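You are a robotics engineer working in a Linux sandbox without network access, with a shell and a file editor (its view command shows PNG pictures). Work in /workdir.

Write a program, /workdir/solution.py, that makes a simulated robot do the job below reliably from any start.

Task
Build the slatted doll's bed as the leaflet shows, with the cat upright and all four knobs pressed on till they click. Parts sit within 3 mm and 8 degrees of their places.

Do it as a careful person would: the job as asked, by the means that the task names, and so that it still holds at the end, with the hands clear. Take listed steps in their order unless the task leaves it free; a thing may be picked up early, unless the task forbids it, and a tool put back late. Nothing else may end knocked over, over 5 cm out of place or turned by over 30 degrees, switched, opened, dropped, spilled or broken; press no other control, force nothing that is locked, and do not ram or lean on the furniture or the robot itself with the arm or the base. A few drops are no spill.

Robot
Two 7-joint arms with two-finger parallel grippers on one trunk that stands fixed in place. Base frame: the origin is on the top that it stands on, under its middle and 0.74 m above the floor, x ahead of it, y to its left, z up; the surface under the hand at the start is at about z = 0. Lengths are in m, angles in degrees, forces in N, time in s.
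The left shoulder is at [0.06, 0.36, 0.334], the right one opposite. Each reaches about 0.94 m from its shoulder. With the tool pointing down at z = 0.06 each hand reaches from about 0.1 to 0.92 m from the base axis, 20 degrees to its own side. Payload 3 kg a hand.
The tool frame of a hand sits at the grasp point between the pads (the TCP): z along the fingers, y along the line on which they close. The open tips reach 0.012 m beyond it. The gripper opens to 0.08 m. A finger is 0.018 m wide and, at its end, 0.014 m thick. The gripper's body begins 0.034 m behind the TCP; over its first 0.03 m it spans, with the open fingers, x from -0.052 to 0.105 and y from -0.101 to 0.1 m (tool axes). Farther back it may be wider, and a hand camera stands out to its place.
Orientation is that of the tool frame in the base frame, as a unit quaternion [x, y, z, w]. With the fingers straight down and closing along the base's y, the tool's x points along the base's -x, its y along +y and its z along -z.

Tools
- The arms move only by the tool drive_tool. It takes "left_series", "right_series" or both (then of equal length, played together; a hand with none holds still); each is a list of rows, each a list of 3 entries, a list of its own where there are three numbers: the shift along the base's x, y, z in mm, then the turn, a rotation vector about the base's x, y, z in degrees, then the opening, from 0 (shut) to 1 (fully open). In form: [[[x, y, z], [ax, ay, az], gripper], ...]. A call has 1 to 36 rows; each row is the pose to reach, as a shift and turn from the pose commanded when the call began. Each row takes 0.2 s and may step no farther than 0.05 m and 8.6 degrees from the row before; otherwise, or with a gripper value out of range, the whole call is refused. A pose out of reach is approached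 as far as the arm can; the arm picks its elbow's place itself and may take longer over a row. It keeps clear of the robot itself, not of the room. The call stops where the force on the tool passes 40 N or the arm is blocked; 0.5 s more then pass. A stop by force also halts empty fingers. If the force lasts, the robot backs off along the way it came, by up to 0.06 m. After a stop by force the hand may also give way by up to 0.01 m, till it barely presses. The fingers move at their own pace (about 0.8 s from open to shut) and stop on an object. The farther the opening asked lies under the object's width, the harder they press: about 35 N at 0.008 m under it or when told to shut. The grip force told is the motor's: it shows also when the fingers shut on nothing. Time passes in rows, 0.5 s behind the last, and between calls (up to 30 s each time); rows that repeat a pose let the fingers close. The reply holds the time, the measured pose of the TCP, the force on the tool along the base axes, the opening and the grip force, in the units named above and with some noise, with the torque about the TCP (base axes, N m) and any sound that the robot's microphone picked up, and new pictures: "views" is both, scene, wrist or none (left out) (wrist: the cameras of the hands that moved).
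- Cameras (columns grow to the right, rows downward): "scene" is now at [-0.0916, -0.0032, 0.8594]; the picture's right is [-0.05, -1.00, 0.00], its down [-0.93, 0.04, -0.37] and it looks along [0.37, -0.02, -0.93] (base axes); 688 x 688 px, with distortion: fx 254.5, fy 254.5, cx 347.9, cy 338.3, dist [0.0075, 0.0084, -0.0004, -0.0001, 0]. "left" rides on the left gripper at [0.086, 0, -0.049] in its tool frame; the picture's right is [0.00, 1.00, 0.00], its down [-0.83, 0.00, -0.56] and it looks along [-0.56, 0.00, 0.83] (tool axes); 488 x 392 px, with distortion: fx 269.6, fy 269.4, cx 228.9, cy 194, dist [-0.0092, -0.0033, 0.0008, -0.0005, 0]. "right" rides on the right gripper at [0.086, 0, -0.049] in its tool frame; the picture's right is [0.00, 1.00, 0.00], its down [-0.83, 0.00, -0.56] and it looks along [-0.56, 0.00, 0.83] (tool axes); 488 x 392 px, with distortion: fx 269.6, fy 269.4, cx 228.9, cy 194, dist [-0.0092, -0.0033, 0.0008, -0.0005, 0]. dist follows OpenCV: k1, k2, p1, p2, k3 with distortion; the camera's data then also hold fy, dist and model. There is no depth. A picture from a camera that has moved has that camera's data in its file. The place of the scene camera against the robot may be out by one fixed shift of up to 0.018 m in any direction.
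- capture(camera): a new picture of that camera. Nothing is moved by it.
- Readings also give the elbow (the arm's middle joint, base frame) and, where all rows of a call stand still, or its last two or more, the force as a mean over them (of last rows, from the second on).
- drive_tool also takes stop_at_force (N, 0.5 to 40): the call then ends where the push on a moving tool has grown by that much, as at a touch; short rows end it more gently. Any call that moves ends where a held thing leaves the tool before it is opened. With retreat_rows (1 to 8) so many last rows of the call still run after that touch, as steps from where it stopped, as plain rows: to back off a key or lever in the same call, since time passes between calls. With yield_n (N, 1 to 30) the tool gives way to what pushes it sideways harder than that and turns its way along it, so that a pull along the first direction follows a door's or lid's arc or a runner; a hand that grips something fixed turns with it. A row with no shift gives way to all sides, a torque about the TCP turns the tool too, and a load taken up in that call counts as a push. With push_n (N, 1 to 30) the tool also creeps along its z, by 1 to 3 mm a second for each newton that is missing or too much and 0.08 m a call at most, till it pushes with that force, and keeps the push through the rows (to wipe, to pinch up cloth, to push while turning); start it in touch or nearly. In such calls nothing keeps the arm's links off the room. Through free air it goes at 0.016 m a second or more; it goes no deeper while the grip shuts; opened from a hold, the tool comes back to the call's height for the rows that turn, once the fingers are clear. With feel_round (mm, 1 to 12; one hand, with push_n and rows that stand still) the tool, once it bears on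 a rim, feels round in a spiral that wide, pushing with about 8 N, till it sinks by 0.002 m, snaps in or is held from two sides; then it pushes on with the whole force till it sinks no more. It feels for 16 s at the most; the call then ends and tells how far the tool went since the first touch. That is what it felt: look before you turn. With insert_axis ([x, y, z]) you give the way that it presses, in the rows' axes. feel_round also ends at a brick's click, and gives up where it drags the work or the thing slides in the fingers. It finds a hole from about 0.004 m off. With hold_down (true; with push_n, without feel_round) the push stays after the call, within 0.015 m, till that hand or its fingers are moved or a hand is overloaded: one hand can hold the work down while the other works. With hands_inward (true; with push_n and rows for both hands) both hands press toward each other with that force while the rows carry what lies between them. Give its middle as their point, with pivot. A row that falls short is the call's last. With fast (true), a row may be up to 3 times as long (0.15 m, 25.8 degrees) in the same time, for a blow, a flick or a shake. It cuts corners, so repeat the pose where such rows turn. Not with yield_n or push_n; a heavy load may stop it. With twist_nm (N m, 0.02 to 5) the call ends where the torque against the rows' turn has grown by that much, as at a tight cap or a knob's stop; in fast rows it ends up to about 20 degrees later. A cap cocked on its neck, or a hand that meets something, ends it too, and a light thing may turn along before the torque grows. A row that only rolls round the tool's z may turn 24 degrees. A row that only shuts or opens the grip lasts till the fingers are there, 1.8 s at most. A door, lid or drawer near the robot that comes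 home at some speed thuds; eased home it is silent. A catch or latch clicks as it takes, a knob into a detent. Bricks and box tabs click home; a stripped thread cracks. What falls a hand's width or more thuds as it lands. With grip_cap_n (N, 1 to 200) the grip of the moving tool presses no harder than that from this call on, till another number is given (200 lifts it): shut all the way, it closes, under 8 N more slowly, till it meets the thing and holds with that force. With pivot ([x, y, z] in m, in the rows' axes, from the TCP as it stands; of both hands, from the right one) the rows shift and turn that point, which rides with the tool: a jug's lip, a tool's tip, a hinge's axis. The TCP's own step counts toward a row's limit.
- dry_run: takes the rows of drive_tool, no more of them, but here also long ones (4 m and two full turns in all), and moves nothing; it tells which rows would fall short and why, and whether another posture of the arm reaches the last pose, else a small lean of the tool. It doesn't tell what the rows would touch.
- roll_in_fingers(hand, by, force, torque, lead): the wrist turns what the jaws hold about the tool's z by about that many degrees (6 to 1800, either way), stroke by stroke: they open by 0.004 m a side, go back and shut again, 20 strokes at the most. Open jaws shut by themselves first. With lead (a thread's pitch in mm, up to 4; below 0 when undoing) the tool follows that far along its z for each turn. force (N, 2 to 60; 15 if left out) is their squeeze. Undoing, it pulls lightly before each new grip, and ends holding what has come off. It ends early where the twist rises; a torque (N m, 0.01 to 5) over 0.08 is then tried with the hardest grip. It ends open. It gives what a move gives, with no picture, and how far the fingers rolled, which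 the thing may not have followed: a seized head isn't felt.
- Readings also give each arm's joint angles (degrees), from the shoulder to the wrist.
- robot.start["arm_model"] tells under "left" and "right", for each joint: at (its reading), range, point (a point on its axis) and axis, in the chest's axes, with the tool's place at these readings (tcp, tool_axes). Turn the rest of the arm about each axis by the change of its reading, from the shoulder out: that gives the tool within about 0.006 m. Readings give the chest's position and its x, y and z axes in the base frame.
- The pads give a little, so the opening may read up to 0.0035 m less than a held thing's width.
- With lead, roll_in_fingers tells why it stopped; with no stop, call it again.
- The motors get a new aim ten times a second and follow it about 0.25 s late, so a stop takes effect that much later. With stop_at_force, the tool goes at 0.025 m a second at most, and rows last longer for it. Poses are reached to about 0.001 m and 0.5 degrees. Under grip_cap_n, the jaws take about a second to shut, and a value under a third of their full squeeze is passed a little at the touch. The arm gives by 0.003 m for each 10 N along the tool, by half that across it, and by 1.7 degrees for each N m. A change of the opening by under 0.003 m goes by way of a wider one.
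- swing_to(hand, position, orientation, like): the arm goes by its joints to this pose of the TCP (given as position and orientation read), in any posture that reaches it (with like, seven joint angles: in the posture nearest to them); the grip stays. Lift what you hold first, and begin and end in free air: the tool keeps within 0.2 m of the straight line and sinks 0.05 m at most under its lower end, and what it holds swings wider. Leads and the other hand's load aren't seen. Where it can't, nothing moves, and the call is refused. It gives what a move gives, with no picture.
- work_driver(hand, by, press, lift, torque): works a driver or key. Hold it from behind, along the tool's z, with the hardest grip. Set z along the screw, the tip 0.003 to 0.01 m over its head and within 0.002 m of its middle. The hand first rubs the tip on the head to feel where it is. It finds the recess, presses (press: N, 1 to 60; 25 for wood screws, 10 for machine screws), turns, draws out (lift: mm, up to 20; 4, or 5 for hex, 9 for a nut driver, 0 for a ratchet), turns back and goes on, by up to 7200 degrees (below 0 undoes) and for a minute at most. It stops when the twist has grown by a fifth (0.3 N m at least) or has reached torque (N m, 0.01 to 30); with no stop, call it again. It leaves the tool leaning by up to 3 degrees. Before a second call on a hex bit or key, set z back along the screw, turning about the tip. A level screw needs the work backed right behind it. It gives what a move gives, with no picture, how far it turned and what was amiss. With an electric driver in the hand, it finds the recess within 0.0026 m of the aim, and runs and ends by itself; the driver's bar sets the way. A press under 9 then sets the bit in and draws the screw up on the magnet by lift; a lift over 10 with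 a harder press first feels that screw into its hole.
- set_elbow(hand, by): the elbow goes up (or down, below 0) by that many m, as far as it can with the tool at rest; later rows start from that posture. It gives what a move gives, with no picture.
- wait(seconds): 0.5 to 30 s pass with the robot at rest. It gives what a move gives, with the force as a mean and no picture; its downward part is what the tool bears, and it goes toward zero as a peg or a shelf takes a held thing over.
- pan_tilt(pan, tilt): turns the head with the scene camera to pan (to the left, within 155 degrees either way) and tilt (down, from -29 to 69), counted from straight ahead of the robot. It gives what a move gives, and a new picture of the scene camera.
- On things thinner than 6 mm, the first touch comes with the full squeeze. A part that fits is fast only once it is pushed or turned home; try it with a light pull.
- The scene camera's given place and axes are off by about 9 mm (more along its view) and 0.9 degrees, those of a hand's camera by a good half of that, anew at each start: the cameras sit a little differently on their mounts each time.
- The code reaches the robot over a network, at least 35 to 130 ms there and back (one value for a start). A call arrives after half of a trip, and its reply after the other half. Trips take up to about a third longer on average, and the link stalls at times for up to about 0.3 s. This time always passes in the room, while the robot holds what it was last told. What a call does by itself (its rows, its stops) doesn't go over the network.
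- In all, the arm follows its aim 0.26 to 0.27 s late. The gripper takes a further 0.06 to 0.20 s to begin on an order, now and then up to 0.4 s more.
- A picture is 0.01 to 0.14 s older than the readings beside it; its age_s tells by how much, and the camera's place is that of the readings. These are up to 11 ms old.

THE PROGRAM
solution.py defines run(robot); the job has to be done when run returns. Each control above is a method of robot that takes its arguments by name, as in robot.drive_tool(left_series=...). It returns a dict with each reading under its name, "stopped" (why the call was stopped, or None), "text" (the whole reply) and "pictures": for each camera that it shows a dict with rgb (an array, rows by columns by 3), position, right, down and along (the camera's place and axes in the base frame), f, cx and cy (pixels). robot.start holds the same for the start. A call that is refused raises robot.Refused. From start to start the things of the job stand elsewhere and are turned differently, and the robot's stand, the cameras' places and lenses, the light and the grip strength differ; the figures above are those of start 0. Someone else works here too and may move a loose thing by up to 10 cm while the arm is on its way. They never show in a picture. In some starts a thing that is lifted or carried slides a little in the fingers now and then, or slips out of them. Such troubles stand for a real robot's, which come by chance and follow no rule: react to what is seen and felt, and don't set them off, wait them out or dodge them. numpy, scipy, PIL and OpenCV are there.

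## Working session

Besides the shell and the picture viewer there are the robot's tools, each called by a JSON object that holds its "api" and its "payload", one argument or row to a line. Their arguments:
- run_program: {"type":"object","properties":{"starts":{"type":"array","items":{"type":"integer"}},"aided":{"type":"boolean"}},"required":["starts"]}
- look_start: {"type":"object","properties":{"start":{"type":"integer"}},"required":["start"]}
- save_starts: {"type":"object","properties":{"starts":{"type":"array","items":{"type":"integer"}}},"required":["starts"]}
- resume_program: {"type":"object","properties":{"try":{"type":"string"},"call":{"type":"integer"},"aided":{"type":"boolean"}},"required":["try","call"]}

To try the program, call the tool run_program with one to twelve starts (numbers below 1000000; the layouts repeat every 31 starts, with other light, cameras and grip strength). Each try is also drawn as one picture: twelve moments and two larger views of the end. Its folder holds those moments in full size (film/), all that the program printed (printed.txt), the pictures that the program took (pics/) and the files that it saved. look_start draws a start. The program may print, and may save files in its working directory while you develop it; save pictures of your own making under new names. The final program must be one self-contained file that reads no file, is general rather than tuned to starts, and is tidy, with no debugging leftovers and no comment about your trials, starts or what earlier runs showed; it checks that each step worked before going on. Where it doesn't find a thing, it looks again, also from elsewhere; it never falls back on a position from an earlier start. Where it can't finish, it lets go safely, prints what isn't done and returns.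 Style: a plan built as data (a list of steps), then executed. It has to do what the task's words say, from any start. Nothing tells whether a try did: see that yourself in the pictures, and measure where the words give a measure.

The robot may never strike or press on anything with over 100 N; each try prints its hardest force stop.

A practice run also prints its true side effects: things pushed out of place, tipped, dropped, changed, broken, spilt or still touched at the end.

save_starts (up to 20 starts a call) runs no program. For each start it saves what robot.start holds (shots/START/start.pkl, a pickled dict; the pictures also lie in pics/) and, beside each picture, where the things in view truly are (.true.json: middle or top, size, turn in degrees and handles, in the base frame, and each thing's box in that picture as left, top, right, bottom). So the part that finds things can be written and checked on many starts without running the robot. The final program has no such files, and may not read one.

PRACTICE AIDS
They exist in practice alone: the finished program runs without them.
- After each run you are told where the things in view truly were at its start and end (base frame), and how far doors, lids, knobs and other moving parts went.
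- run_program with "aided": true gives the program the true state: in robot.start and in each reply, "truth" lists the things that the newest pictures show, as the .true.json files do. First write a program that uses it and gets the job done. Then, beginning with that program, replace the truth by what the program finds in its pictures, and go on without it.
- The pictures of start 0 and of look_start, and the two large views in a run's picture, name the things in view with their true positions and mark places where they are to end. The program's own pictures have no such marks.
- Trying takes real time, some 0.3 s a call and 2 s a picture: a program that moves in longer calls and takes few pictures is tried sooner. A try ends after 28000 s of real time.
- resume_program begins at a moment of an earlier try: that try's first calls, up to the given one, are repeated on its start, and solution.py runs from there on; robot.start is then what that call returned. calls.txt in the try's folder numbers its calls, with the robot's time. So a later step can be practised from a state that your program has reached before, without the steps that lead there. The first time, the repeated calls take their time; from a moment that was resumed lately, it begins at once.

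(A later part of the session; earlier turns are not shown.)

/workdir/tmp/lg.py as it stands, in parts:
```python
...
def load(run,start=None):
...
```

View /workdir/runs/040_start18922/film.png

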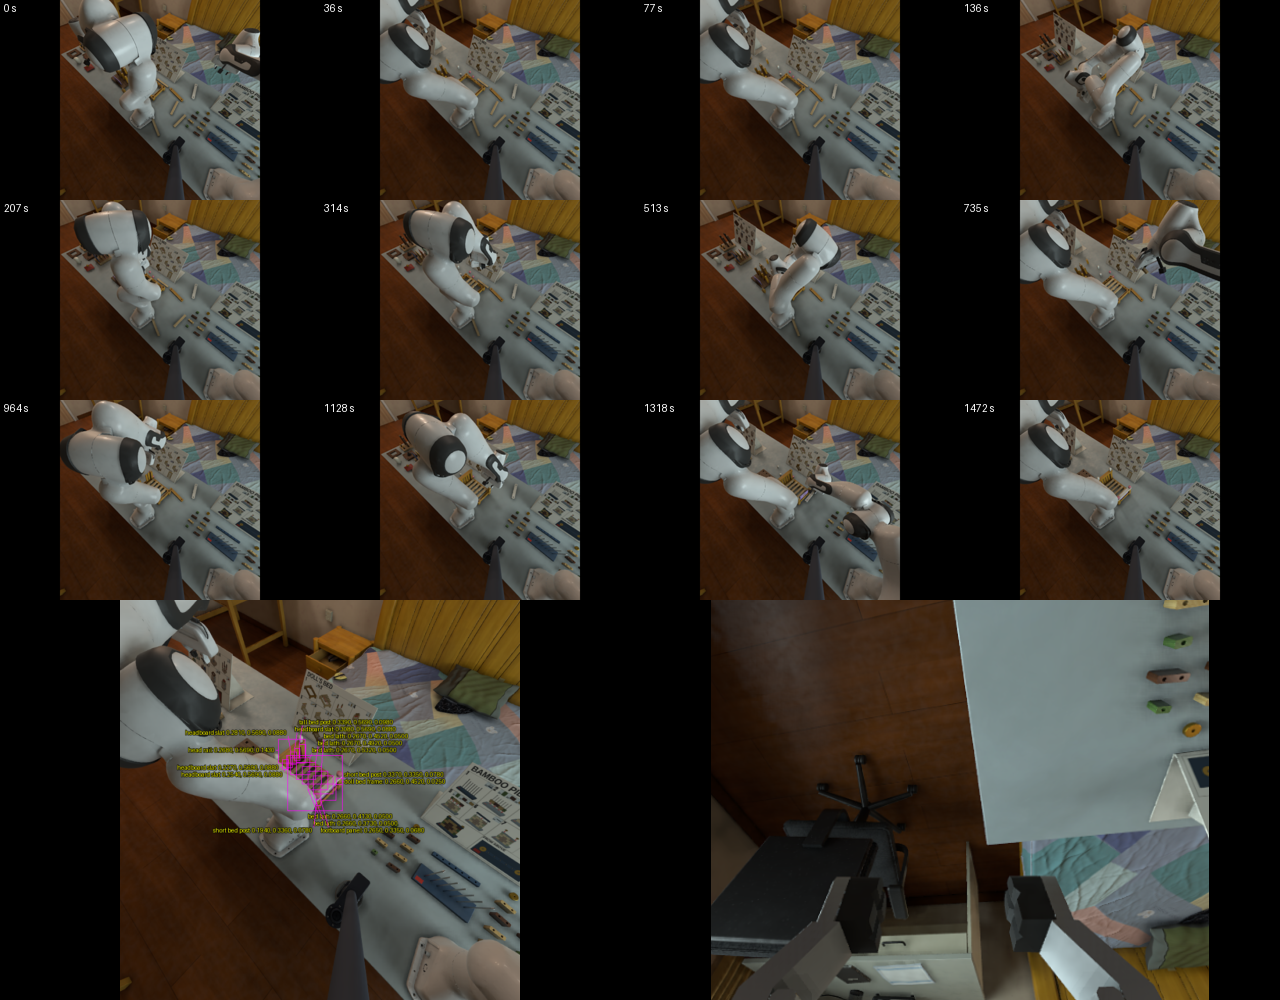

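```bash
cd /workdir && cat src/m_route.py
```

```text
# ---------------------------------------------------------------- which part goes where next, and by which hand

HOVER = 0.014
AT_REST, IN_SEAT = 0.004, 0.0015
HARD = 25.0
CANTS = (0, -4, 4, -8, 8)
DRAGS = {FRAME: (0.03, 0.06, 0.1, 0.15, 0.22), HOLDER: (0.02, 0.03, 0.041)}
PART_DRAGS = (0.012, 0.025, 0.05, 0.08, 0.12, 0.17)
HOLDER_LEEWAY = 0.042


class Move:
    """A part's way in one hand: from a stance at it to a stance at a seat, or at a resting place on the table.
    Without a target it is only taken up, and where it goes is planned afterwards. At a meeting it changes hands."""

    def __init__(self, cost, part, source, target=None, seat=None, place=None, meeting=None):
        self.cost, self.part, self.source, self.target, self.seat, self.place = cost, part, source, target, seat, place
        self.meeting = meeting


class Drag:
    """A thing's slide over the table: by a grip on a part that is stuck in it, or with the fingertips on its top."""

    def __init__(self, cost, thing, offset, handle, stance):
        self.cost, self.thing, self.offset, self.handle, self.stance = cost, thing, offset, handle, stance


def cost_of(move):
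    return move.cost if move else COST_LIMIT + 20


def relay_cost(part):
    """What it counts against a way that the part is put down on it. Thin parts hardly stand on their own."""
    return 25.0 if part.kind in (PANEL, SLAT) else 5.0


class Router:
    """Plans moves on the bench as it is at one moment, each for one arm while the other is parked."""

    def __init__(self, bench, banned):
        self.bench, self.banned, self.sites = bench, banned, {}

    def after(self, steps, *kept):
        """The router for the bench as it will be once these steps are done, but for some parts kept loose."""
        bench, kinds = copy.copy(self.bench), [step.kind for step in steps]
        bench.built = bench.built + [Thing(step.kind, seat) for step in steps for seat in self.bench.open_seats(step)]
        bench.loose = [part for part in bench.loose if part.kind not in kinds or part in kept]
        return Router(bench, self.banned)

    def site(self, key, hand, kind, at, rise, ease, left_out, grips, cants=(0,)):
        if (key, hand, grips) not in self.sites:
            arm = Arm(hand, self.bench.obstacles(*left_out), parked_boxes(OTHER[hand]))
            self.sites[key, hand, grips] = Site(arm, kind, at, grips or grips_of(kind), rise, ease, self.banned[hand], cants)
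        return self.sites[key, hand, grips]

    def at_rest(self, hand, part, *left_out, grips=None):
        can_roll = (part in self.bench.loose and grips is None and part.kind.alike < ROUND and part.kind is not PANEL
                    and abs(part.at[2, part.kind.shape.long_axis]) < 0.9)
        cants = CANTS if can_roll else (0,)
        site = self.site(part, hand, part.kind, part.at, 0.04, AT_REST, (part,) + left_out, grips, cants)
        if grips is None and part in self.bench.loose and self.bench.is_covered(part):
            site.costs[:] = np.inf
        return site

    def at_seat(self, hand, step, seat, grips=None):
        there = [part for part in self.bench.built if part.at is seat]
        rise = step.joint.depth + HOVER
        return self.site(id(seat), hand, step.kind, self.bench.frame.at @ seat, rise, IN_SEAT, there, grips)

    def at_built(self, hand, part):
        return self.site(part, hand, part.kind, self.bench.frame.at @ part.at, 0.04, IN_SEAT, [part], None)

    def hold_on(self, part):
        """The best stance for a grip on a part that is built in, or None."""
        found = [best_stances([self.at_built(hand, part)], COST_LIMIT) for hand in HANDS]
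        stances = min(found, key=lambda item: item[0])[1]
        return stances and stances[0]

    def can_take(self, part):
        return any(best_stances([self.at_rest(hand, part)], COST_LIMIT / 2)[1] for hand in HANDS)

    def straight(self, step, part, seats, *left_out):
        """The cheapest move that takes a part straight to one of these seats, or None."""
        best = None
        for hand, seat in itertools.product(HANDS, seats):
            cost, stances = best_stances([self.at_rest(hand, part, *left_out), self.at_seat(hand, step, seat)],
                                         min(COST_LIMIT, cost_of(best)))
            best = Move(cost, part, *stances, seat) if stances else best
        return best

    def resting_places(self, part, kept_clear=Boxes(), most=10):
        """For each way a part can rest, poses on the table that have much room round them and lie well for both
        arms. The best come first."""
        kind, places = part.kind, []
        grid = np.array([shift(x, y) for x in np.arange(0.14, 0.58, 0.025) for y in np.arange(-0.6, 0.75, 0.025)])
        around = self.bench.obstacles(part) + MAST + PEDESTALS + kept_clear
        tall = around[around.where[:, 2, 3] + around.half[:, 2] > 0.035].grown(0.025)
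        for number, rest in enumerate(kind.rests):
            centred, found, kept = shift(*-apply(rest, kind.shape.middle)[:2]) @ rest, [], []
            for yaw in range(0, 360 // kind.alike if abs(rest[2, 2]) > 0.9 else 360, 45):
                poses = grid @ turn("z", yaw) @ centred
                room = room_at(poses, kind.shape.boxes, around + tall, 0.05)
                costs = np.linalg.norm(grid[:, :2, 3] - [0.36, 0], axis=1) - 10 * room + 0.25 * number
                found += list(zip(costs[room > 0.015], poses[room > 0.015]))
            for cost, at in sorted(found, key=lambda item: item[0]):
                if all(distance > 0.1 or angle > 30 for distance, angle in (apart(at, other) for _, other in kept)):
                    kept.append((cost, at))
                    if len(kept) == most:
                        break
            places += kept
        return [Thing(kind, at) for _, at in sorted(places, key=lambda item: item[0])]

    def relay(self, step, part, later, kept_clear=Boxes()):
        """The cheapest move of a part to a resting place from which, by that later router, it gets to a seat."""
        hands = [hand for hand in HANDS if best_stances([self.at_rest(hand, part)], COST_LIMIT)[1]]
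        moves = []
        for place in self.resting_places(part, kept_clear) if hands else ():
            for hand in hands:
                cost, stances = best_stances([self.at_rest(hand, part), self.at_rest(hand, place, part)], COST_LIMIT)
                onward = stances and later.straight(step, place, self.bench.open_seats(step), part)
                moves += [Move(cost + onward.cost, part, *stances, place=place)] if onward else []
            if len(moves) >= 4:
                break
        return min(moves, key=cost_of, default=None)

    def handover(self, step, part):
        """The cheapest move of a part to a seat by way of the other hand, which turns it the right way up; or None."""
        kind, pairs, best = part.kind, [], None
        for hand in HANDS:
            sources = varied(self.at_rest(hand, part))
            for seat in self.bench.open_seats(step) if sources else ():
                targets = varied(self.at_seat(OTHER[hand], step, seat))
                pairs += [(8 + 0.6 * a + 1.4 * b, source, target, seat) for a, source in sources for b, target in targets]
        tries = ((*pair, inverse(pair[1].grip) @ alike @ pair[2].grip) for pair in sorted(pairs, key=lambda pair: pair[0])
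                 for alike in kind.likenesses[::max(1, kind.alike // 4)])
        fitting = (item for item in tries if can_meet(item[1], item[2], item[4]))
        for cost, source, target, seat, relative in itertools.islice(fitting, 10):
            if cost < cost_of(best):
                effort, stances = meeting(self.bench.obstacles(part), self.banned, kind, source, target, relative)
                if cost + effort / 4 < cost_of(best):
                    best = Move(cost + effort / 4, part, source, target, seat, meeting=stances)
        return best

    def pluck(self, part):
        """The cheapest move that gets a part up from where it is at all, or None."""
        found = [best_stances([self.at_rest(hand, part, grips=rough_grips_of(part.kind))], COST_LIMIT) for hand in HANDS]
        extra = COST_LIMIT * self.bench.is_covered(part)
        return min((Move(cost + extra, part, *stances) for cost, stances in found if stances), key=cost_of, default=None)

    def prospect(self, step, part):
        """What it would cost to get a part into one of a step's seats, straight or by way of the table."""
        seats = self.bench.open_seats(step)
        taking, seating = (min(best_stances([site], COST_LIMIT)[0] for site in sites) for sites in (
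            [self.at_rest(hand, part) for hand in HANDS],
            [self.at_seat(hand, step, seat) for hand in HANDS for seat in seats]))
        if taking + seating > COST_LIMIT:
            return np.inf
        return min(cost_of(self.straight(step, part, seats)), taking + seating + 5 + relay_cost(part))

    def handles(self, thing):
        """What a thing can be dragged by, as (cost, part, stance), the cheapest first."""
        bench, found = self.bench, []
        for hand in HANDS:
            if thing is bench.frame:
                sites = [(part, self.at_built(hand, part)) for part in bench.built if part.kind is LATH]
            elif thing is bench.holder:
                sites = [(part, self.at_rest(hand, part)) for part in bench.loose if part.in_holder]
            else:
                is_low = apply(thing.at, thing.kind.shape.corners)[:, 2].max() < 0.04 and thing.kind is not BALL
                sites = [(thing, self.at_rest(hand, thing, grips=press_grips(thing)))] if is_low else []
            for part, site in sites:
                cost, stances = best_stances([site], COST_LIMIT / 2)
                found += [(cost + 3 * (part.kind in (SLAT, PANEL)), part, stances[0])] if stances else []
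        return sorted(found, key=lambda item: item[0])

    def drags(self, thing):
        """The drags of a thing, the shortest first, on which it and the arm keep clear of all else."""
        bench, handles = self.bench, self.handles(thing)
        riders = bench.riders(thing)
        others, load = bench.obstacles(*riders), bench.known(*(other for other in bench.things() if other not in riders))
        around = others + MAST + PEDESTALS + BULGES
        least = min(gaps(load, around).min() - 0.001, 0.004)
        for distance, angle in itertools.product(DRAGS.get(thing.kind, PART_DRAGS) if handles else (), range(0, 360, 20)):
            offset = apply(turn("z", angle), (distance, 0, 0))
            way = np.array([shift(*offset * share) for share in np.linspace(0, 1, int(distance / 0.01) + 2)])
            is_too_far = thing.kind is HOLDER and np.linalg.norm(thing.middle + offset - bench.holder_home) > HOLDER_LEEWAY
            if is_too_far or gaps(load.moved(way), around).min() < least:
                continue
            options = []
            for cost, handle, stance in handles:
                arm = Arm(stance.hand, others, parked_boxes(OTHER[stance.hand]), stance.opening)
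                things, body = arm.hand_room(way @ stance.tool)
                joints = arm.posture(stance.tool, stance.above, 40.0)[0]
                if (things.min() > min(things[0] - 0.001, 0.004) and body.min() > min(body[0] - 0.001, BODY_MARGIN)
                        and joints is not None and arm.column(stance.tool, joints, offset)):
                    lever = stance.tool[:3, 3] - thing.middle
                    cost += abs(np.cross(lever, unit(offset))[2]) / 0.01 + 2 * abs(stance.tool[:3, 0] @ unit(offset))
                    options.append(Drag(cost, thing, offset, handle, stance))
            if options:
                yield min(options, key=cost_of)

    def best_drag(self, steps, part, thing):
        """The drag of a thing that best opens a part's way into a seat of the last of the steps."""
        now, best = self.after(steps[:-1], part).prospect(steps[-1], part), None
        for drag in self.drags(thing):
            bench = self.bench.slid(drag.thing, drag.offset)
            there = bench.loose[self.bench.loose.index(part)]
            then = Router(bench, self.banned).after(steps[:-1], there).prospect(steps[-1], there)
            drag.cost = then + drag.cost / 4 + 30 * np.linalg.norm(drag.offset)
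            best = drag if then < now - 5 and drag.cost < cost_of(best) else best
            if cost_of(best) < 12:
                break
        return best

    def rescue(self, steps):
        """A move or a drag for the sake of a part for a later one of these steps, which would be shut in by then."""
        bench = self.bench
        for number, step in list(enumerate(steps))[1:]:
            for part in (part for part in bench.parts(step.kind) if not part.is_free):
                later, move = self.after(steps[:number]), None
                if part.kind is PANEL and part.in_holder:
                    if later.prospect(step, part) > COST_LIMIT / 2:
                        move = self.best_drag(steps[:number + 1], part, bench.holder)
                elif gaps(part.boxes, bench.frame.boxes, 0.2).min() < 0.13 and not later.can_take(part):
                    move = self.relay(step, part, later)
                    if not (move or later.pluck(part) or later.handles(part)):
                        move = self.pluck(part) or self.best_drag(steps[:number + 1], part, part)
                    if not move:
                        continue
                if move:
                    return move
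                part.is_free = True
        return None

    def way_out(self, step, move):
        """For a step whose next move is hard, or that has none: a drag that opens a better one, or else a part
        taken up anyhow to be put in a better place."""
        bench, parts = self.bench, self.bench.parts(step.kind)
        if not any(best_stances([self.at_seat(hand, step, seat)], COST_LIMIT / 2)[1]
                   for hand in HANDS for seat in bench.open_seats(step)):
            easiest = min(parts, key=lambda part: cost_of(self.pluck(part)))
            return min(move, self.best_drag([step], easiest, bench.frame), key=cost_of)
        move = move or min(map(self.pluck, parts), key=cost_of)
        for part in parts:
            things = [bench.holder, bench.frame] if part.in_holder else [part, bench.holder, bench.frame]
            for thing in filter(None, things):
                if cost_of(move) > COST_LIMIT / 2 and gaps(thing.boxes, part.boxes, 0.2).min() < 0.15:
                    move = min(move, self.best_drag([step], part, thing), key=cost_of)
        return move

    def make_room(self, step):
        """For a step that other loose parts hinder: the move of one of them to a place out of the way, or None."""
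        bare = copy.copy(self.bench)
        others = [part for part in bare.loose if part.kind is not step.kind and not part.in_holder and self.can_take(part)]
        bare.loose = [part for part in bare.loose if part not in others]
        move = Router(bare, self.banned).next_move(step) if others else None
        if cost_of(move) > COST_LIMIT:
            return None
        wanted = joined(part.boxes for part in bare.parts(step.kind)).grown(0.03)
        if isinstance(move, Drag):
            dragged = move.thing.boxes.grown(0.03 * (move.thing.kind in KIT)) + hand_boxes(0.03).moved(move.stance.tool)
            wanted += dragged.moved([shift(*move.offset * share) for share in np.linspace(0, 1, 5)])
        else:
            wanted += hand_boxes(move.source.opening).moved(move.source.tool)
        for part in sorted(others, key=lambda part: gaps(part.boxes, wanted).min()):
            own_step = next(other for other in PLAN if other.kind is part.kind)
            move = self.relay(own_step, part, self, wanted) if gaps(part.boxes, wanted).min() < 0.006 else None
            if move:
                return move
        return None

    def next_move(self, step):
        """The next move for a step. Parts and seats that would be harder to get at later on come first."""
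        parts, seats, full = self.bench.parts(step.kind), self.bench.open_seats(step), self.after([step])
        moves = [move for move in (self.straight(step, part, seats) for part in parts) if move]
        if len(seats) == len(parts) == 2 and moves:
            pairs = [(self.straight(step, parts[i], [seats[j]]), full.straight(step, parts[1 - i], [seats[1 - j]]))
                     for i in (0, 1) for j in (0, 1)]
            moves = [min((pair for pair in pairs if pair[0]), key=lambda pair: 1.1 * pair[0].cost + cost_of(pair[1]))[0]]
        elif len(seats) > 1 and moves:
            part = min(moves, key=lambda move: 1.2 * move.cost - cost_of(full.straight(step, move.part, seats))).part
            moves = [move for move in (self.straight(step, part, [seat]) for seat in seats) if move]
            moves = [min(moves, key=lambda move: move.cost - 0.8 * min(
                [COST_LIMIT] + [best_stances([full.at_seat(hand, step, move.seat)])[0] for hand in HANDS]))]
        if not moves or moves[0].cost > COST_LIMIT / 2:
            for part in [move.part for move in moves] or parts:
                move = self.relay(step, part, self)
                if move:
                    move.cost += relay_cost(part)
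                    moves.append(move)
        if min(map(cost_of, moves), default=np.inf) > COST_LIMIT / 2:
            moves += [self.handover(step, part) for part in parts if part.at[2, 2] < 0.9]
        move = min(moves, key=cost_of, default=None)
        move = move if cost_of(move) < HARD else self.way_out(step, move)
        return move if cost_of(move) < COST_LIMIT else self.make_room(step) or move

    def onward(self, hand, held, width, step):
        """The move for a part that is in the hand: to a seat of this step, if there is one, or else back into the
        holder or to the table."""
        grips, moves = Grips(inverse(held.at), width, 0.0), []
        for seat in self.bench.open_seats(step) if step else ():
            cost, stances = best_stances([self.at_seat(hand, step, seat, grips)], COST_LIMIT)
            moves += [Move(cost, held, None, stances[0], seat)] if stances else []
        if not moves and held.origin.in_holder and (held.kind is PANEL or not held.is_askew):
            cost, stances = best_stances([self.at_rest(hand, held.origin, grips=grips)], COST_LIMIT)
            moves += [Move(cost, held, None, stances[0], place=held.origin)] if stances else []
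        for place in () if moves else self.resting_places(held):
            rolls = [place.at @ held.kind.shape.rolled(cant) for cant in (0, -28, 28, -45, 45)]
            at = min(rolls, key=lambda at: np.abs((at @ held.kind.likenesses @ grips.tools[0])[:, 2, 1]).min().round(1))
            is_shaky = held.kind in (PANEL, SLAT) and at[2, 2] > 0.9
            for fall in (0, 0.005, 0.012):
                release = Thing(held.kind, shift(z=fall - rest_height(held.kind, at)) @ at)
                cost, stances = best_stances([self.at_rest(hand, release, grips=grips)], COST_LIMIT)
                if stances:
                    moves.append(Move(cost + len(moves) / 2 + fall / MM + 5 * is_shaky, held, None, stances[0], place=place))
                    break
        return min(moves, key=cost_of, default=None)
```

```bash
cd /workdir && cut -c1-420 runs/040_start18924/log.txt | sed -n 1,80p
```

```text
calibrated 8 86.5
  leaning? tall post 0.62 0.62 [0.1 0. ]

lath [-40.   0.] l 86 c3.2 seen 0.73 p0.87 s1.0 [ 1.1 -0.1] seen 0.61 p0.94 s1.0 [-0.4 -0. ] w-0.5  Fz 0.2 swing 0 0.47/0.47 | frame 0.93 [ 0.2 -0.2] 0.0 swing 0 0.36/0.36 > [-0.2 -0.3  0.4] 
 CHECK | frame 0.99 [-0.1  0.2] 0.06 | 0.64 [ 0.3  1.4 -0.1] 0.1
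lath [40.  0.] l 137 c3.2 seen 0.75 p0.86 s1.0 [ 0.3 -0.2] seen 0.63 p0.93 s1.0 [0.5 0.1] w-0.9  Fz -0.3 swing 0 0.45/0.45 | frame 0.96 [-0.1  0. ] 0.02 swing -4 0.36/0.36 > [ 0.3 -0.   0.5] 
 CHECK | frame 0.98 [0.2 0.1] 0.06 | 0.82 [ 0.9  0.2 -0.9] 1.0 | 0.49 [0.2 0.6 0.1] 0.1
 CHECK | frame 0.97 [-0. -0.] 0.05 | 0.81 [ 0.  -0.6  1. ] 1.4
lath [0. 0.] l 175 c4.1 seen 0.56 p0.40 s1.0 [-0.1  0.2] seen 0.61 p0.94 s0.9 [-2.  -0.6] w-1.5  Fz -0.7 swing 0 0.47/0.47 | frame 0.95 [-0.1 -0.1] 0.02 swing 0 0.40/0.40 > [-0.  -0.5  0.3] 
 CHECK | frame 0.94 [ 0.1 -0.4] 0.01 | 0.83 [ 0.6  0.4 -1.6] 1.6 | 0.49 [0.2 0.5 0. ] 0.1 | 0.61 [ 0.4  0.6 -0.1] 0.2
 CHECK | frame 0.96 [-0.2 -0.1] 0.0 | 0.79 [ 0.  -0.5  0.8] 1.1
lath [-80.   0.] r 211 c5.4 seen 0.82 p0.91 s1.0 [-0.4 -0. ] seen 0.62 p0.92 s1.0 [0.6 0.3] w-0.8  Fz -0.5 swing 0 0.43/0.43 | frame 0.89 [-0.1 -0.2] 0.1 swing 0 0.41/0.41 > [ 0.2 -0.1  2.5] feel 8 [-0.1 -3.9 -0.3] 
 CHECK | frame 0.97 [ 0.  -2.6] 0.34 | 0.69 [-0.2  0.2 -0.7] 0.8 | 0.65 [-0.4 -0.6 -1.4] 2.1 | 0.57 [-0.3  0.  -0.5] 0.6 | 0.66 [-0.1 -0.2 -0.5] 0.7
lath [80.  0.] l 261 c8.7 seen 0.62 p0.92 s1.0 [ 1.  -0.5] seen 0.60 p0.90 s1.0 [-0.1  0.7] w-1.3  out [33. 12.  4.] -26 Fz 0.9 swing -4 0.37/0.37
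 ! Dropped('left') 300.5 [ 0.255 -0.301  0.116]

  seated? lath | 0.08 [ 0.3 -0.5 -5.9] 6.2  fallen lath [0.75] (array([ 0.26 , -0.278,  0.006]), array([0., 0., 1.]))

lath [80.  0.] l 321 c3.9 seen 0.66 p0.70 s1.0 [-0.3  1.2] seen 0.70 p0.87 s1.0 [-0.8 -0.4] w-1.0  Fz 0.2
 ! Dropped('left') 334.7 [ 0.274 -0.284  0.057]

  seated? lath | 0.08 [ 0.1 -1.2  2.5] 3.0  fallen lath [0.71] (array([ 0.264, -0.283,  0.006]), array([0., 0., 1.]))

lath [80.  0.] l 356 c2.6 seen 0.66 p0.72 s1.0 [0.4 0.4] seen 0.57 p0.94 s1.0 [ 0.4 -0.6] w-1.2  Fz -0.5 swing 0 0.45/0.45 | frame 0.95 [ 0.2 -0.2] 0.02 swing 0 0.40/0.40 > [0.2 0.  0.3] 
 CHECK | frame 0.98 [-0.4 -1.3] 0.03 | 0.64 [-0.1  0.1 -0.5] 0.5 | 0.60 [-0.5  0.1  0.3] 0.4 | 0.65 [-0.2 -0.1 -0.3] 0.4 | 0.60 [-0.1 -0.1 -0.7] 1.2 | 0.63 [-0.7  0.6 -1.2] 1.3
tall post [-117.   72.] r 388 c0.1 seen 0.73 p0.92 s1.0 [-0.4  0.3] seen 0.63 p0.56 s0.6 [0.3 0.4] w-0.9  Fz -0.6 | frame 0.90 [ 0.1 -0.9] 0.05 > [ 0.5  0.5 -0. ] 
 CHECK | frame 0.95 [0.2 1.2] 0.02 | 0.69 [-0.2  0.7  0.1] 0.1
tall post [-117.  -72.] r 432 c0.2 seen 0.63 p0.77 s1.0 [-0.   0.6] seen 0.61 p0.42 s1.0 [ 1.  -0.7] w-0.9  Fz -1.7 | frame 0.97 [-0.2 -0.3] 0.13 > [ 0.5  0.4 13.7] feel 4 [-0.2 -0.1  0. ] 
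 CHECK | frame 0.98 [-0.1 -0. ] 0.02 | 0.74 [-0.2  0.4  0.3] 0.3 | 0.72 [-0.2  0.1  0.2] 0.2
slat [-117.  -40.] r 466 c0.0 seen 0.75 p0.70 s0.8 [-0.3 -2. ] seen 0.74 p0.82 s0.9 [0.6 1.4] w-0.7  Fz -0.2
 ! Dropped('right') 489.1 [0.285 0.067 0.232]
  leaning? slat 0.08 0.08 [17.5  2.8]

  seated? slat | 0.11 [-0.8 -0.2 -0.6] 0.9
  seated? slat | 0.07 [0.1 0.2 1. ] 1.3
  seated? slat | 0.11 [0.3 6.9 8.2] 8.8
  seated? slat | 0.13 [ 0.4  0.3 -1.7] 1.8  fallen slat [0.32 0.26 0.15 0.09 0.08 0.83] (array([0.312, 0.11 , 0.029]), array([-0.85,  0.31, -0.43]))

slat [-117.  -40.] r 511 c0.0 seen 0.72 p0.86 s0.9 [0.1 1.4] seen 0.64 p0.91 s0.9 [-2.2 -0.8] w-0.4  Fz 0.2 | frame 0.92 [0.4 0.1] 0.03 > [0.7 0.4 0.3] 
 CHECK | frame 0.96 [-0.3 -0.5] 0.01 | 0.72 [ 0.1  0.4 -3.8] 3.8
slat [-117.   14.] r 558 c0.0 seen 0.80 p0.77 s0.9 [-0.6 -2. ] seen 0.72 p0.86 s0.9 [0.1 2. ] w-0.3  Fz 0.3 | frame 0.93 [0.1 0.3] 0.03 > [ 0.1  0.2 14.4] feel 19 [-0.  -3.9  0. ] 
 CHECK | frame 0.93 [-0.2 -3.2] 0.28 | 0.70 [-0.1  0.1 -1.3] 1.3 | 0.65 [-0.1  0.9 -1.7] 1.8
slat [-117.   40.] r 609 c0.2 seen 0.79 p0.83 s0.9 [-0.6 -2. ] seen 0.67 p0.90 s0.9 [2.2 1.9] w-0.7  Fz -0.5 | frame 0.96 [0.4 0.3] 0.01 > [ 0.2 -0.1  0.1] 
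 CHECK | frame 0.97 [ 0.  -0.3] 0.0 | 0.67 [ 0.1  0.3 -1.1] 1.1 | 0.79 [-0.1  0.3 -1.8] 1.8 | 0.65 [ 0.1 -0.3 -1.6] 1.6
slat [-117.  -14.] OVER l 646 c17.7 seen 0.22 p0.48 s1.0 [ 0.3 -2.4]
 ! Misplaced('a slat is not where it was') 656.5 [0.328 0.119 0.146]
  leaning? panel 0.56 0.84 [-0.5 -0.5]
  leaning? slat 0.02 0.02 [12.5 12.7]
  leaning? slat 0.06 0.04 [17.4  9.9]
  leaning? slat 0.04 0.04 [ 24.7 -13.5]
  leaning? slat 0.05 0.05 [ 10.3 -10.8]

  seated? slat | 0.19 [0.1 7.8 8.8] 8.8  fallen slat [0.8  0.37] (array([0.313, 0.109, 0.004]), array([-1.,  0.,  0.]))

DRAG frame [-10. -59.   0.] lath l 674 c35.7 | frame 0.93 [ 0.2 -0.2] 0.04 w-1.3  slid [ -8.4 -50.3  -0. ] [-0.8 -2.1  0. ] stopped in row 19 (left hand): the force on the tool changed by as much as was asked; the commanded pose now lies on the row's line, as far along as the tool got
slat [-117.  -14.] OVER l 729 c11.8 seen 0.65 p0.92 s1.0 [ 1.8 -1.4] seen 0.69 p0.95 s1.0 [-1.2  1.5] w-1.2  Fz -0.9 pass [ 0.3 -0.6 -0. ] w-0.8 [0.4 0.2 0. ] | frame 0.82 [0.2 0.1] 0.01 > [ 0.4 -0.2 -2.2] 
 CHECK | frame 0.90 [ 0.  -0.3] 0.03 | 0.53 [-0.1  0.3  0.5] 0.5 | 0.59 [-0.1  0.5  0.5] 0.5 | 0.56 [-0.1  0.6  0.5] 0.5 | 0.57 [-0.1  0.   0.2] 0.3
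head rail [-117.    0.] l 801 c3.9 seen 0.79 p0.89 s1.0 [ 0.4 -0.5] seen 0.76 p0.55 s0.8 [-0.1  0.3] w-0.9  Fz -0.3 | frame 0.79 [-0.2  0.7] 0.04 > [-0.1  0.2 -0.1] 
 CHECK | frame 0.87 [-0.2 -0.6] 0.09 | 0.56 [-0.4  0.  -0.3] 0.5
short post [117.  72.] l 835 c0.0 seen 0.55 p0.86 s1.0 [-0.5 -0.1] seen 0.59 p0.76 s1.0 [ 0.2 -0.1] w-0.8  Fz -0.7 | frame 0.92 [ 0.2 -0.2] 0.01 > [ 0.3 -0.1  0.3] 
 CHECK | frame 0.94 [0.  0.3] 0.06 | 0.64 [0.  0.2 1.2] 1.2
short post [117. -72.] l 870 c4.6 seen 0.63 p0.81 s1.0 [-0.3  0.3] seen 0.55 p0.48 s0.5 [ 0.2 -0.5] w-0.7  Fz -0.6 | frame 0.94 [ 0.3 -0.1] 0.07 > [ 0.2 -0.2 14. ] feel 4 [0.  1.  0.1] 
 CHECK | frame 0.92 [-0.2 -0.1] 0.13 | 0.58 [0.1 0.2 0.5] 0.6 | 0.57 [ 0.  -0.6 -0.7] 0.7
panel [117.   0.] r 911 c3.7 seen 0.72 p0.80 s0.8 [-1.7  0.2] seen 0.79 p0.94 s0.8 [ 0.1 -1.9] w-0.8  Fz -0.3 | frame 0.88 [-0.1  0.3] 0.02 > [0.6 0.  0.1] 
 CHECK | frame 0.82 [ 0.4 -0.3] 0.06 | 0.51 [-0.2  0.4  0.7] 0.8 ears 0.61
foot rail [117.   0.] r 956 c3.5 seen 0.82 p0.89 s1.0 [0.4 0.4] seen 0.79 p0.89 s1.0 [ 0.1 -0.3] w-1.0  Fz -0.6 | frame 0.93 [-0.3  0.5] 0.22 > [ 1.1  0.4 -0.1] 
 CHECK | frame 0.84 [ 0.5 -0.4] 0.21 | 0.77 [-0.5 -0.2  0.1] 0.2
ball knob [-117.  -72.] l 991 c0.0 seen 0.63 p0.94 s1.0 [ 0.2 -0. ] seen 0.62 p0.55 s1.0 [0.2 0.1] w-2.4  Fz 0.3 | frame 0.81 [-0.3  0.1] 0.09 > [-0.   0.  -0.1] ['snap']
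ball knob [-117.   72.] l 1031 c0.1 seen 0.01 p0.46 s1.0 [-1.9 -0.6]
 ! Misplaced('a ball knob is not where it was') 1038.2 [ 0.165 -0.074  0.073]
  fallen ball knob [0.7  0.03] (array([0.164, 0.038, 0.017]), array([0., 0., 1.]))

ball knob [-117.   72.] l 1058 c0.9 seen 0.63 p0.76 s1.0 [ 0.2 -0.1] seen 0.64 p0.92 s1.0 [ 0.1 -0.1] w-2.0  Fz -0.3 | frame 0.67 [-0.3  0. ] 0.03 > [0.5 0.1 0.1] ['snap']
flat knob [117.  72.] l 1091 c0.1 seen 0.77 p0.92 s1.0 [0.5 0.6] seen 0.77 p0.95 s1.0 [-0.1 -0.3] w-1.6  Fz -1.2 | frame 0.89 [ 0.  -0.1] 0.01 > [-0.4 -0.2 -0.3] press 8 [ 386.2 -228.4  123.2] ['snap'] seen 0.72 p0.88 s0.8 [ 0.1 -0.7] seen 0.73 p0.94 s0.9 [-1.   0.2] w-1.8  press 8 [ 388.5 -228.9  123.4] press 14 [ 388.5 -229.5  123.8]
PRESS l 1148 | frame 0.81 [-0.1  0.2] 0.03 w-2.3  press 8 [244.1   5.8 175.4] []
PRESS l 1161 | frame 0.76 [ 0.  -0.2] 0.08 w-2.4  press 8 [388.8   4.3 176.3] []
flat knob [117. -72.] l 1172 c3.2 seen 0.57 p0.95 s1.0 [0.1 0.2] seen 0.79 p0.95 s1.0 [-0.2 -0.8] w-1.0  Fz -0.7 | frame 0.95 [0.3 0.2] 0.06 > [-0.2 -0.   0.3] ['snap']
```

```bash
cd /workdir && grep -A8 '^head rail' runs/040_start18911/log.txt | cut -c1-520 | head -20; echo ======; grep -B3 -A8 'pluck' runs/040_start18918/log.txt | cut -c1-620; echo =====; grep -B4 -A6 'not in its seat' runs/040_start18913/log.txt | cut -c1-520; echo ====;  grep -B2 -A4 'did not close' runs/040_start18910/log.txt | cut -c1-520
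```

```text
head rail [-117.    0.] r 510 c18.1 seen 0.83 p0.93 s1.0 [-0.3 -0.1] seen 0.86 p0.87 s1.0 [0.3 0.6] w-0.9  Fz 0.2 | frame 0.87 [-0.2  0.4] 0.03 > [0.4 0.2 1.2] 
 CHECK | frame 0.95 [0.1 0. ] 0.12 | 0.74 [ 0.1 -0.3  4.6] 8.3
 CHECK | frame 0.90 [0.3 0. ] 0.05 | 0.72 [-0.3 -0.4  3.8] 7.7
 CHECK | frame 0.92 [ 0.1 -0.1] 0.01 | 0.56 [-0.3  0.6  3.9] 8.9 | 0.85 [-0.   0.6  4.1] 8.8 ALL painted 0.91
 ! Misplaced('a head rail is not in its seat') 555.6 [0.377 0.121 0.253]

  seated? head rail | 0.64 [-0.3  0.9  4.3] 9.3
head rail [-117.    0.] l 586 c0.4 seen 0.65 p0.94 s0.8 [-0.8 -0. ] seen 0.79 p0.91 s0.9 [ 0.6 -0.4] w-0.9  Fz -0.5 | frame 0.91 [-0.1 -0.4] 0.06 > [0.5 0.3 5.5] > [ 0.7  0.1 -0.3] 
 CHECK | frame 0.93 [-0.4  0.2] 0.02 | 0.64 [-0.3  1.2  0.2] 0.8
short post [117. -72.] l 630 c1.0 seen 0.70 p0.51 s1.0 [-0.8 -0. ] seen 0.65 p0.80 s1.0 [ 0.4 -0.5] w-0.6  Fz 0.1 | frame 1.00 [0.9 0. ] 0.03 > [ 0.3 -0.1 14.2] feel 5 [0.3 0.1 0.3] 
 CHECK | frame 0.94 [-0.9  0.3] 0.08 | 0.69 [-0.2  0.3 -0.2] 0.3
short post [117.  72.] l 673 c6.6 seen 0.69 p0.90 s1.0 [-0.  -0.1] seen 0.73 p0.62 s1.0 [-0.1  0.7] w-0.6  Fz -0.3 | frame 0.90 [0.7 0.1] 0.11 > [-0.   0.6 -0.1] 
 CHECK | frame 0.96 [-0.2 -0.1] 0.05 | 0.66 [ 0.   0.6 -0.3] 0.4 | 0.66 [0.1 0.1 0.1] 0.2
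panel [117.   0.] r 717 c1.0 seen 0.71 p0.79 s0.8 [-2.1  1. ] seen 0.69 p0.89 s0.8 [ 0.2 -3.2] w-0.3  Fz -0.5 | frame 0.98 [ 0.5 -0. ] 0.05 > [-0.3 -0.2 -0.2] 
 CHECK | frame 0.97 [-0.6 -0.6] 0.02 | 0.49 [0.2 0.3 0.1] 0.2
 CHECK | frame 0.97 [-0.2  0.7] 0.02 | 0.49 [0.2 0.7 0.6] 0.7
======
 CHECK | frame 0.93 [ 0.4 -0.6] 0.06 | 0.66 [ 0.1 -0.6  0.6] 0.8
short post [117.  72.] r 702 c0.0 seen 0.62 p0.48 s1.0 [-0.2  0. ] seen 0.68 p0.84 s1.0 [-0.   0.9] w-0.7  Fz -0.8 | frame 0.98 [0.6 0.3] 0.1 > [ 0.7  0.5 14.1] feel 4 [ 0.4 -0.1  0.2] 
 CHECK | frame 0.93 [-0.7 -0.1] 0.03 | 0.64 [-0.1  0.6  0.7] 0.8
short post pluck l 744 c12.1 seen 0.73 p0.88 s1.0 [-0.6 -0.6] seen 0.79 p0.59 s1.0 [0.7 0.5] w-7.1  Fz -0.1
short post rest l 772 c3.3 down [-0.  -0.3 -1. ]
short post [117. -72.] r 844 c0.0 seen 0.24 p0.79 s1.0 [-4.3  4.4] seen 0.33 p0.90 s1.0 [-5.4  0.8] w-1.0  Fz 0.2 | frame 0.97 [-0.3  0. ] 0.02 > [ 0.3 -0.1 14.7] feel 17 [-2.1  0.2 14.4] feel 17 [ 2.6 -2.2 14.5]  | frame 0.95 [-0.2  0.1] 0.02 > [ 0.8  0.3 14.4] feel 17 [-2.3  0.4 14.5] feel 17 [ 2.4 -2.  14.3] 
 ! Trouble('a short post would not go in') 947.9 [0.188 0.058 0.119]

short post rest r 948 c0.0 down [ 0.1  0.1 -0.4]
short post [117. -72.] r 1007 c0.0 seen 0.60 p0.77 s1.0 [-0.4  0.7] seen 0.65 p0.90 s1.0 [-0.3  0.4] w-0.9  Fz -0.3 | frame 0.96 [-0.7 -0.1] 0.09 > [-0.1 -0.1 13. ] feel 6 [-0.   0.1  0.1] 
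 CHECK | frame 0.91 [ 0.8 -0.1] 0.07 | 0.69 [-0.2  0.   0.6] 0.7 | 0.64 [-0.2 -0.2  0.5] 0.6
panel [117.   0.] l 1048 c14.2 seen 0.84 p0.90 s0.8 [-1.7 -0.1] seen 0.68 p0.66 s0.8 [1.  1.5] w-0.4  Fz -0.9 | frame 0.35 [ 0.8 -0.8] 0.1 | frame 0.92 [-0.1  0.1] 0.08 > [-0.1  0.4 14.2] feel 11 [-3.   1.7  0. ] 
=====
lath [-80.   0.] r 280 c11.2 seen 0.64 p0.92 s1.0 [3.1 0.1] seen 0.60 p0.94 s1.0 [-3.5 -0.1] w-0.9  Fz 0.3 swing 0 0.36/0.36 lead short532 lead | frame 0.88 [0.3 0.4] 0.07 swing -4 0.31/0.31 > [ 0.1 -0.   3.5] feel 4 [ 0.7 -1.   3. ] 
 CHECK | frame 0.95 [ 0.9 -1.3] 0.28 | 0.63 [-0.4 -0.1 -0. ] 0.1 | 0.62 [-0.1 -0.  -0.1] 0.5 | 0.65 [-0.3 -0.1 -0.7] 0.9 | 0.69 [-0.4  0.2 -1.3] 1.9 | 0.74 [-0.1  3.7  2.1] 4.9
 CHECK | frame 0.89 [-0.1 -0.1] 0.04 | 0.75 [-0.7  2.5  1.3] 3.6
 CHECK | frame 0.93 [0.2 0.5] 0.04 | 0.78 [1.  2.4 2.2] 5.3 | 0.84 [1.3 3.3 2.2] 5.7 ALL painted 0.89
 ! Misplaced('a lath is not in its seat') 336.1 [0.346 0.274 0.159]

  seated? lath | 0.85 [0.4 3.7 3.3] 6.2
lath [-80.   0.] r 356 c4.4 seen 0.73 p0.83 s1.0 [ 0.4 -0.4] seen 0.64 p0.95 s1.0 [-0.3 -0. ] w-0.9  Fz -0.6 swing 0 0.38/0.38 | frame 0.90 [ 0.2 -0.4] 0.02 swing 0 0.37/0.37 > [ 0.1 -0.2 -0.4] 
 CHECK | frame 0.98 [-0.6  0. ] 0.05 | 0.65 [-0.5 -0.1 -0.1] 0.1 | 0.63 [-0.1  0.1 -0.4] 1.2 | 0.72 [-0.2 -0.4 -0.5] 0.7 | 0.70 [-0.3  0.3 -1.4] 1.8 | 0.67 [-0.1 -0.1 -0.9] 1.6
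tall post [-117.   72.] l 386 c1.2 seen 0.63 p0.51 s0.8 [ 0.1 -1.2] seen 0.62 p0.87 s1.0 [-0.   1.4] w-0.7  Fz -0.9 | frame 0.96 [0.1 0.4] 0.06 > [ 0.6  0.6 -0.2] 
 CHECK | frame 0.98 [-0.1 -0.3] 0.05 | 0.85 [-0.4  0.5 -0.2] 0.2
====
 CHECK | frame 0.89 [ 0.2 -0.1] 0.03 | 0.83 [ 0.4 -0.   0.6] 0.8
ball knob [-117.  -72.] r 753 c0.0 seen 0.74 p0.92 s1.0 [ 0.2 -0.3] seen 0.75 p0.84 s1.0 [-0.3  0.3] w-26.0 
 ! Misplaced('the fingers did not close on a ball knob') 770.9 [ 0.485 -0.039  0.064]
  gone ball knob 0.03 [ 0.485 -0.04   0.017]
  fallen ball knob [0.77 0.03] (array([0.438, 0.022, 0.017]), array([0., 0., 1.]))

ball knob [-117.  -72.] r 790 c0.0 seen 0.73 p0.84 s1.0 [-0.1 -0.1] seen 0.61 p0.35 s1.0 [-0.4 -0. ] w-2.1  Fz 0.1 | frame 0.90 [-0.1  0.7] 0.06 > [ 0.2 -0.7 -0.2] ['snap']
```

```bash
cd /workdir/tmp && cat > s1_sounds.py <<'E'
from lg import *
import re,glob
run=int(sys.argv[1])
for d in sorted(glob.glob('/workdir/runs/%03d_start*'%run)):
    s=int(d.split('start')[1]); L=load(run,s); out=[]
    for i,(name,kw,r) in enumerate(L):
        tx=r.get('text','')
        m=re.findall(r'heard[^\n]*',tx)
        if m: out.append((i,r.get('t'),m[0][:50]))
    print(s,[(t,x.replace('heard: ','')) for i,t,x in out])
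E
python s1_sounds.py 40; cat ../src/g_rig.py
```

```text
18910 [(823.3, 'snap'), (853.3, 'snap'), (890.5, 'snap'), (932.6, 'snap')]
18911 [(850.2, 'snap'), (889.1, 'snap'), (920.7, 'snap'), (954.0, 'snap')]
18912 [(911.5, 'snap'), (940.0, 'snap'), (972.9, 'snap'), (1005.9, 'snap')]
18913 [(887.4, 'snap'), (918.9, 'snap'), (988.8, 'snap'), (1029.6, 'snap')]
18917 [(1002.0, 'snap'), (1043.0, 'snap'), (1080.8, 'snap'), (1115.9, 'snap')]
18918 [(1207.1, 'snap'), (1249.4, 'snap'), (1292.5, 'snap'), (1338.5, 'snap')]
18919 [(932.4, 'snap'), (968.4, 'snap'), (1011.9, 'snap'), (1043.9, 'snap')]
18920 [(839.7, 'snap'), (879.4, 'snap'), (915.3, 'snap'), (944.2, 'snap')]
18922 [(1370.2, 'snap'), (1400.1, 'snap'), (1435.6, 'snap'), (1466.4, 'snap')]
18924 [(489.1, 'thud'), (1028.2, 'snap'), (1088.5, 'snap'), (1128.9, 'snap'), (1129.9, 'pop'), (1146.7, 'snap'), (1209.4, 'snap')]
18926 [(932.6, 'snap'), (976.2, 'snap'), (1019.9, 'snap'), (1048.5, 'snap')]
18927 [(1100.2, 'snap'), (1135.6, 'snap'), (1178.2, 'snap'), (1213.5, 'snap')]


# ---------------------------------------------------------------- driving the robot

class Dropped(Trouble):
    """What a hand held has left it."""


class Misplaced(Trouble):
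    """Something near a point is not as it was last seen."""

    def __init__(self, words, point):
        super().__init__(words)
        self.point = point


class Bumped(Misplaced):
    """An arm has run into something."""


class Unreached(Trouble):
    """An arm did not get to a pose."""


class Refusal(Unreached):
    """The robot would not carry out a call."""


class Rig:
    """The robot's calls, with the last readings and what each hand holds."""

    def __init__(self, robot):
        self.robot, self.reading = robot, robot.start
        self.jaws = {hand: min(self.width(hand), 0.08) for hand in HANDS}
        self.holding, self.sounds = dict.fromkeys(HANDS), []
        self.cameras = {hand: Camera() for hand in HANDS}

    def tool(self, hand):
        return pose(self.reading[f"{hand}_position"], Rotation.from_quat(self.reading[f"{hand}_orientation"]).as_matrix())

    def joints(self, hand):
        return np.array(self.reading[f"{hand}_joint angles"], float)

    def width(self, hand):
        return float(self.reading[f"{hand}_grip_width"])

    def force(self, hand):
        return np.array(self.reading[f"{hand}_ft_force"], float)

    def boxes(self, hand):
        return arm_boxes(hand, self.joints(hand)) + hand_boxes(self.width(hand)).moved(self.tool(hand))

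    def has_clicked(self):
        """Whether a knob has clicked home since the sounds were cleared, and no knob has popped off after that."""
        return [sound for sound in ["pop"] + self.sounds if sound != "thud"][-1] != "pop"

    def ask(self, name, **arguments):
        try:
            return getattr(self.robot, name)(**arguments)
        except self.robot.Refused as refusal:
            raise Refusal(f"{name} was refused: {refusal}") from None

    def call(self, name, **arguments):
        """Makes a call that moves the robot; tells why it was stopped, if it was."""
        self.reading = self.ask(name, **arguments)
        for line in self.reading["text"].splitlines():
            self.sounds += re.findall(r"snap|click|pop|thud", line) if line.startswith("heard") else []
        for hand, width in self.holding.items():
            if width is not None and self.width(hand) < width - max(0.003, 0.25 * width):
                self.holding[hand] = None
                raise Dropped(hand)
        return self.reading["stopped"]

    def view(self, hand):
        body = MAST + PEDESTALS + self.boxes(OTHER[hand]) + finger_boxes(self.width(hand)).moved(self.tool(hand))
        return View(self.robot.capture(camera=hand)["pictures"][hand], self.cameras[hand], self.tool(hand), body)

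    def check_arrival(self, hand, tool, stopped):
        if stopped and "force" in stopped:
            raise Bumped(f"the {hand} hand ran into something", self.tool(hand)[:3, 3])
        if apart(self.tool(hand), tool)[0] > 0.006:
            raise Unreached(f"the {hand} arm did not get there ({stopped})")

    def swing_to(self, hand, tool, like):
        stopped = self.call("swing_to", hand=hand, position=tool[:3, 3].tolist(),
                            orientation=Rotation.from_matrix(tool[:3, :3]).as_quat().tolist(), like=like.tolist())
        self.check_arrival(hand, tool, stopped)

    def swing(self, hand, joints, tool=None):
        """Turns all joints evenly, in pieces short enough for the tool to go nearly straight. Close to the robot's
        body swings are refused: there it goes on by rows, in which the arm picks its own posture, and gives False."""
        rows = np.linspace(self.joints(hand), joints, 17)
        tools = link_poses(hand, rows)[:, 6]
        tools[-1] = tools[-1] if tool is None else tool
        for end in (16, 8, 4, 2):
            points = tools[:end + 1, :3, 3]
            bow = np.linalg.norm(points - np.linspace(points[0], points[-1], end + 1), axis=1).max()
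            if bow < 0.12 and points[:, 2].min() > min(points[0, 2], points[-1, 2]) - 0.03:
                try:
                    self.swing_to(hand, tools[end], rows[end])
                    return end == 16 or self.swing(hand, joints, tool)
                except Refusal:
                    if np.abs(rows[end] - rows[0]).max() < 40:
                        break
        if not any(self.lead(hand, tools[2:end + 1:2]) for end in (16, 8, 4)):
            raise Refusal(f"the {hand} arm can't go that way")
        return False

    def lead(self, hand, tools, pace=0.025):
        """Leads the tool through poses by rows, if a dry run finds them all in reach. Tells whether it did."""
        way = [self.tool(hand)]
        for tool in tools:
            distance, angle = apart(way[-1], tool)
            count = int(max(distance / pace, angle / 6)) + 1
            way += [between(way[-1], tool, k / count) for k in range(1, count + 1)]
        shifts, turns = zip(*(difference(way[0], tool) for tool in way[1:] + way[-1:]))
        if len(way) > 36 or np.linalg.norm(turns, axis=1).max() > 170:
            return False
        if "fall short" in self.ask("dry_run", **self.series(hand, shifts, turns))["text"]:
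            return False
        note(" lead", end="")  #DEV
        self.check_arrival(hand, way[-1], self.rows(hand, shifts, turns))
        return True

    def place_tool(self, hand, tool):
        """Goes to a pose close by: by a swing, which ends more exactly, or else by rows."""
        try:
            self.swing_to(hand, tool, self.joints(hand))
        except Refusal:
            if not self.lead(hand, [tool], 0.01):
                raise

    def series(self, hand, shifts, turns):
        rows = zip((np.asarray(shifts) / MM).tolist(), np.asarray(turns, float).tolist())
        return {f"{hand}_series": [[step, spin, self.jaws[hand] / 0.08] for step, spin in rows]}

    def rows(self, hand, shifts, turns=None, **options):
        """Plays shifts (m) and turns (degrees) from the pose at hand; tells why they were stopped, if they were."""
        turns = np.zeros((len(shifts), 3)) if turns is None else turns
        return self.call("drive_tool", **self.series(hand, shifts, turns), **options)

    def slide(self, hand, offset, pace=0.012, **options):
        """Goes straight by an offset, at a pace in m per row."""
        count = int(np.clip(np.ceil(np.linalg.norm(offset) / pace), 1, 35))
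        return self.rows(hand, np.outer(np.minimum(np.arange(1, count + 2) / count, 1), offset), **options)

    def set_jaws(self, hand, opening):
        self.jaws[hand] = float(np.clip(opening, 0, 0.08))
        if opening > 0:
            self.holding[hand] = None
        self.rows(hand, np.zeros((1, 3)))
```

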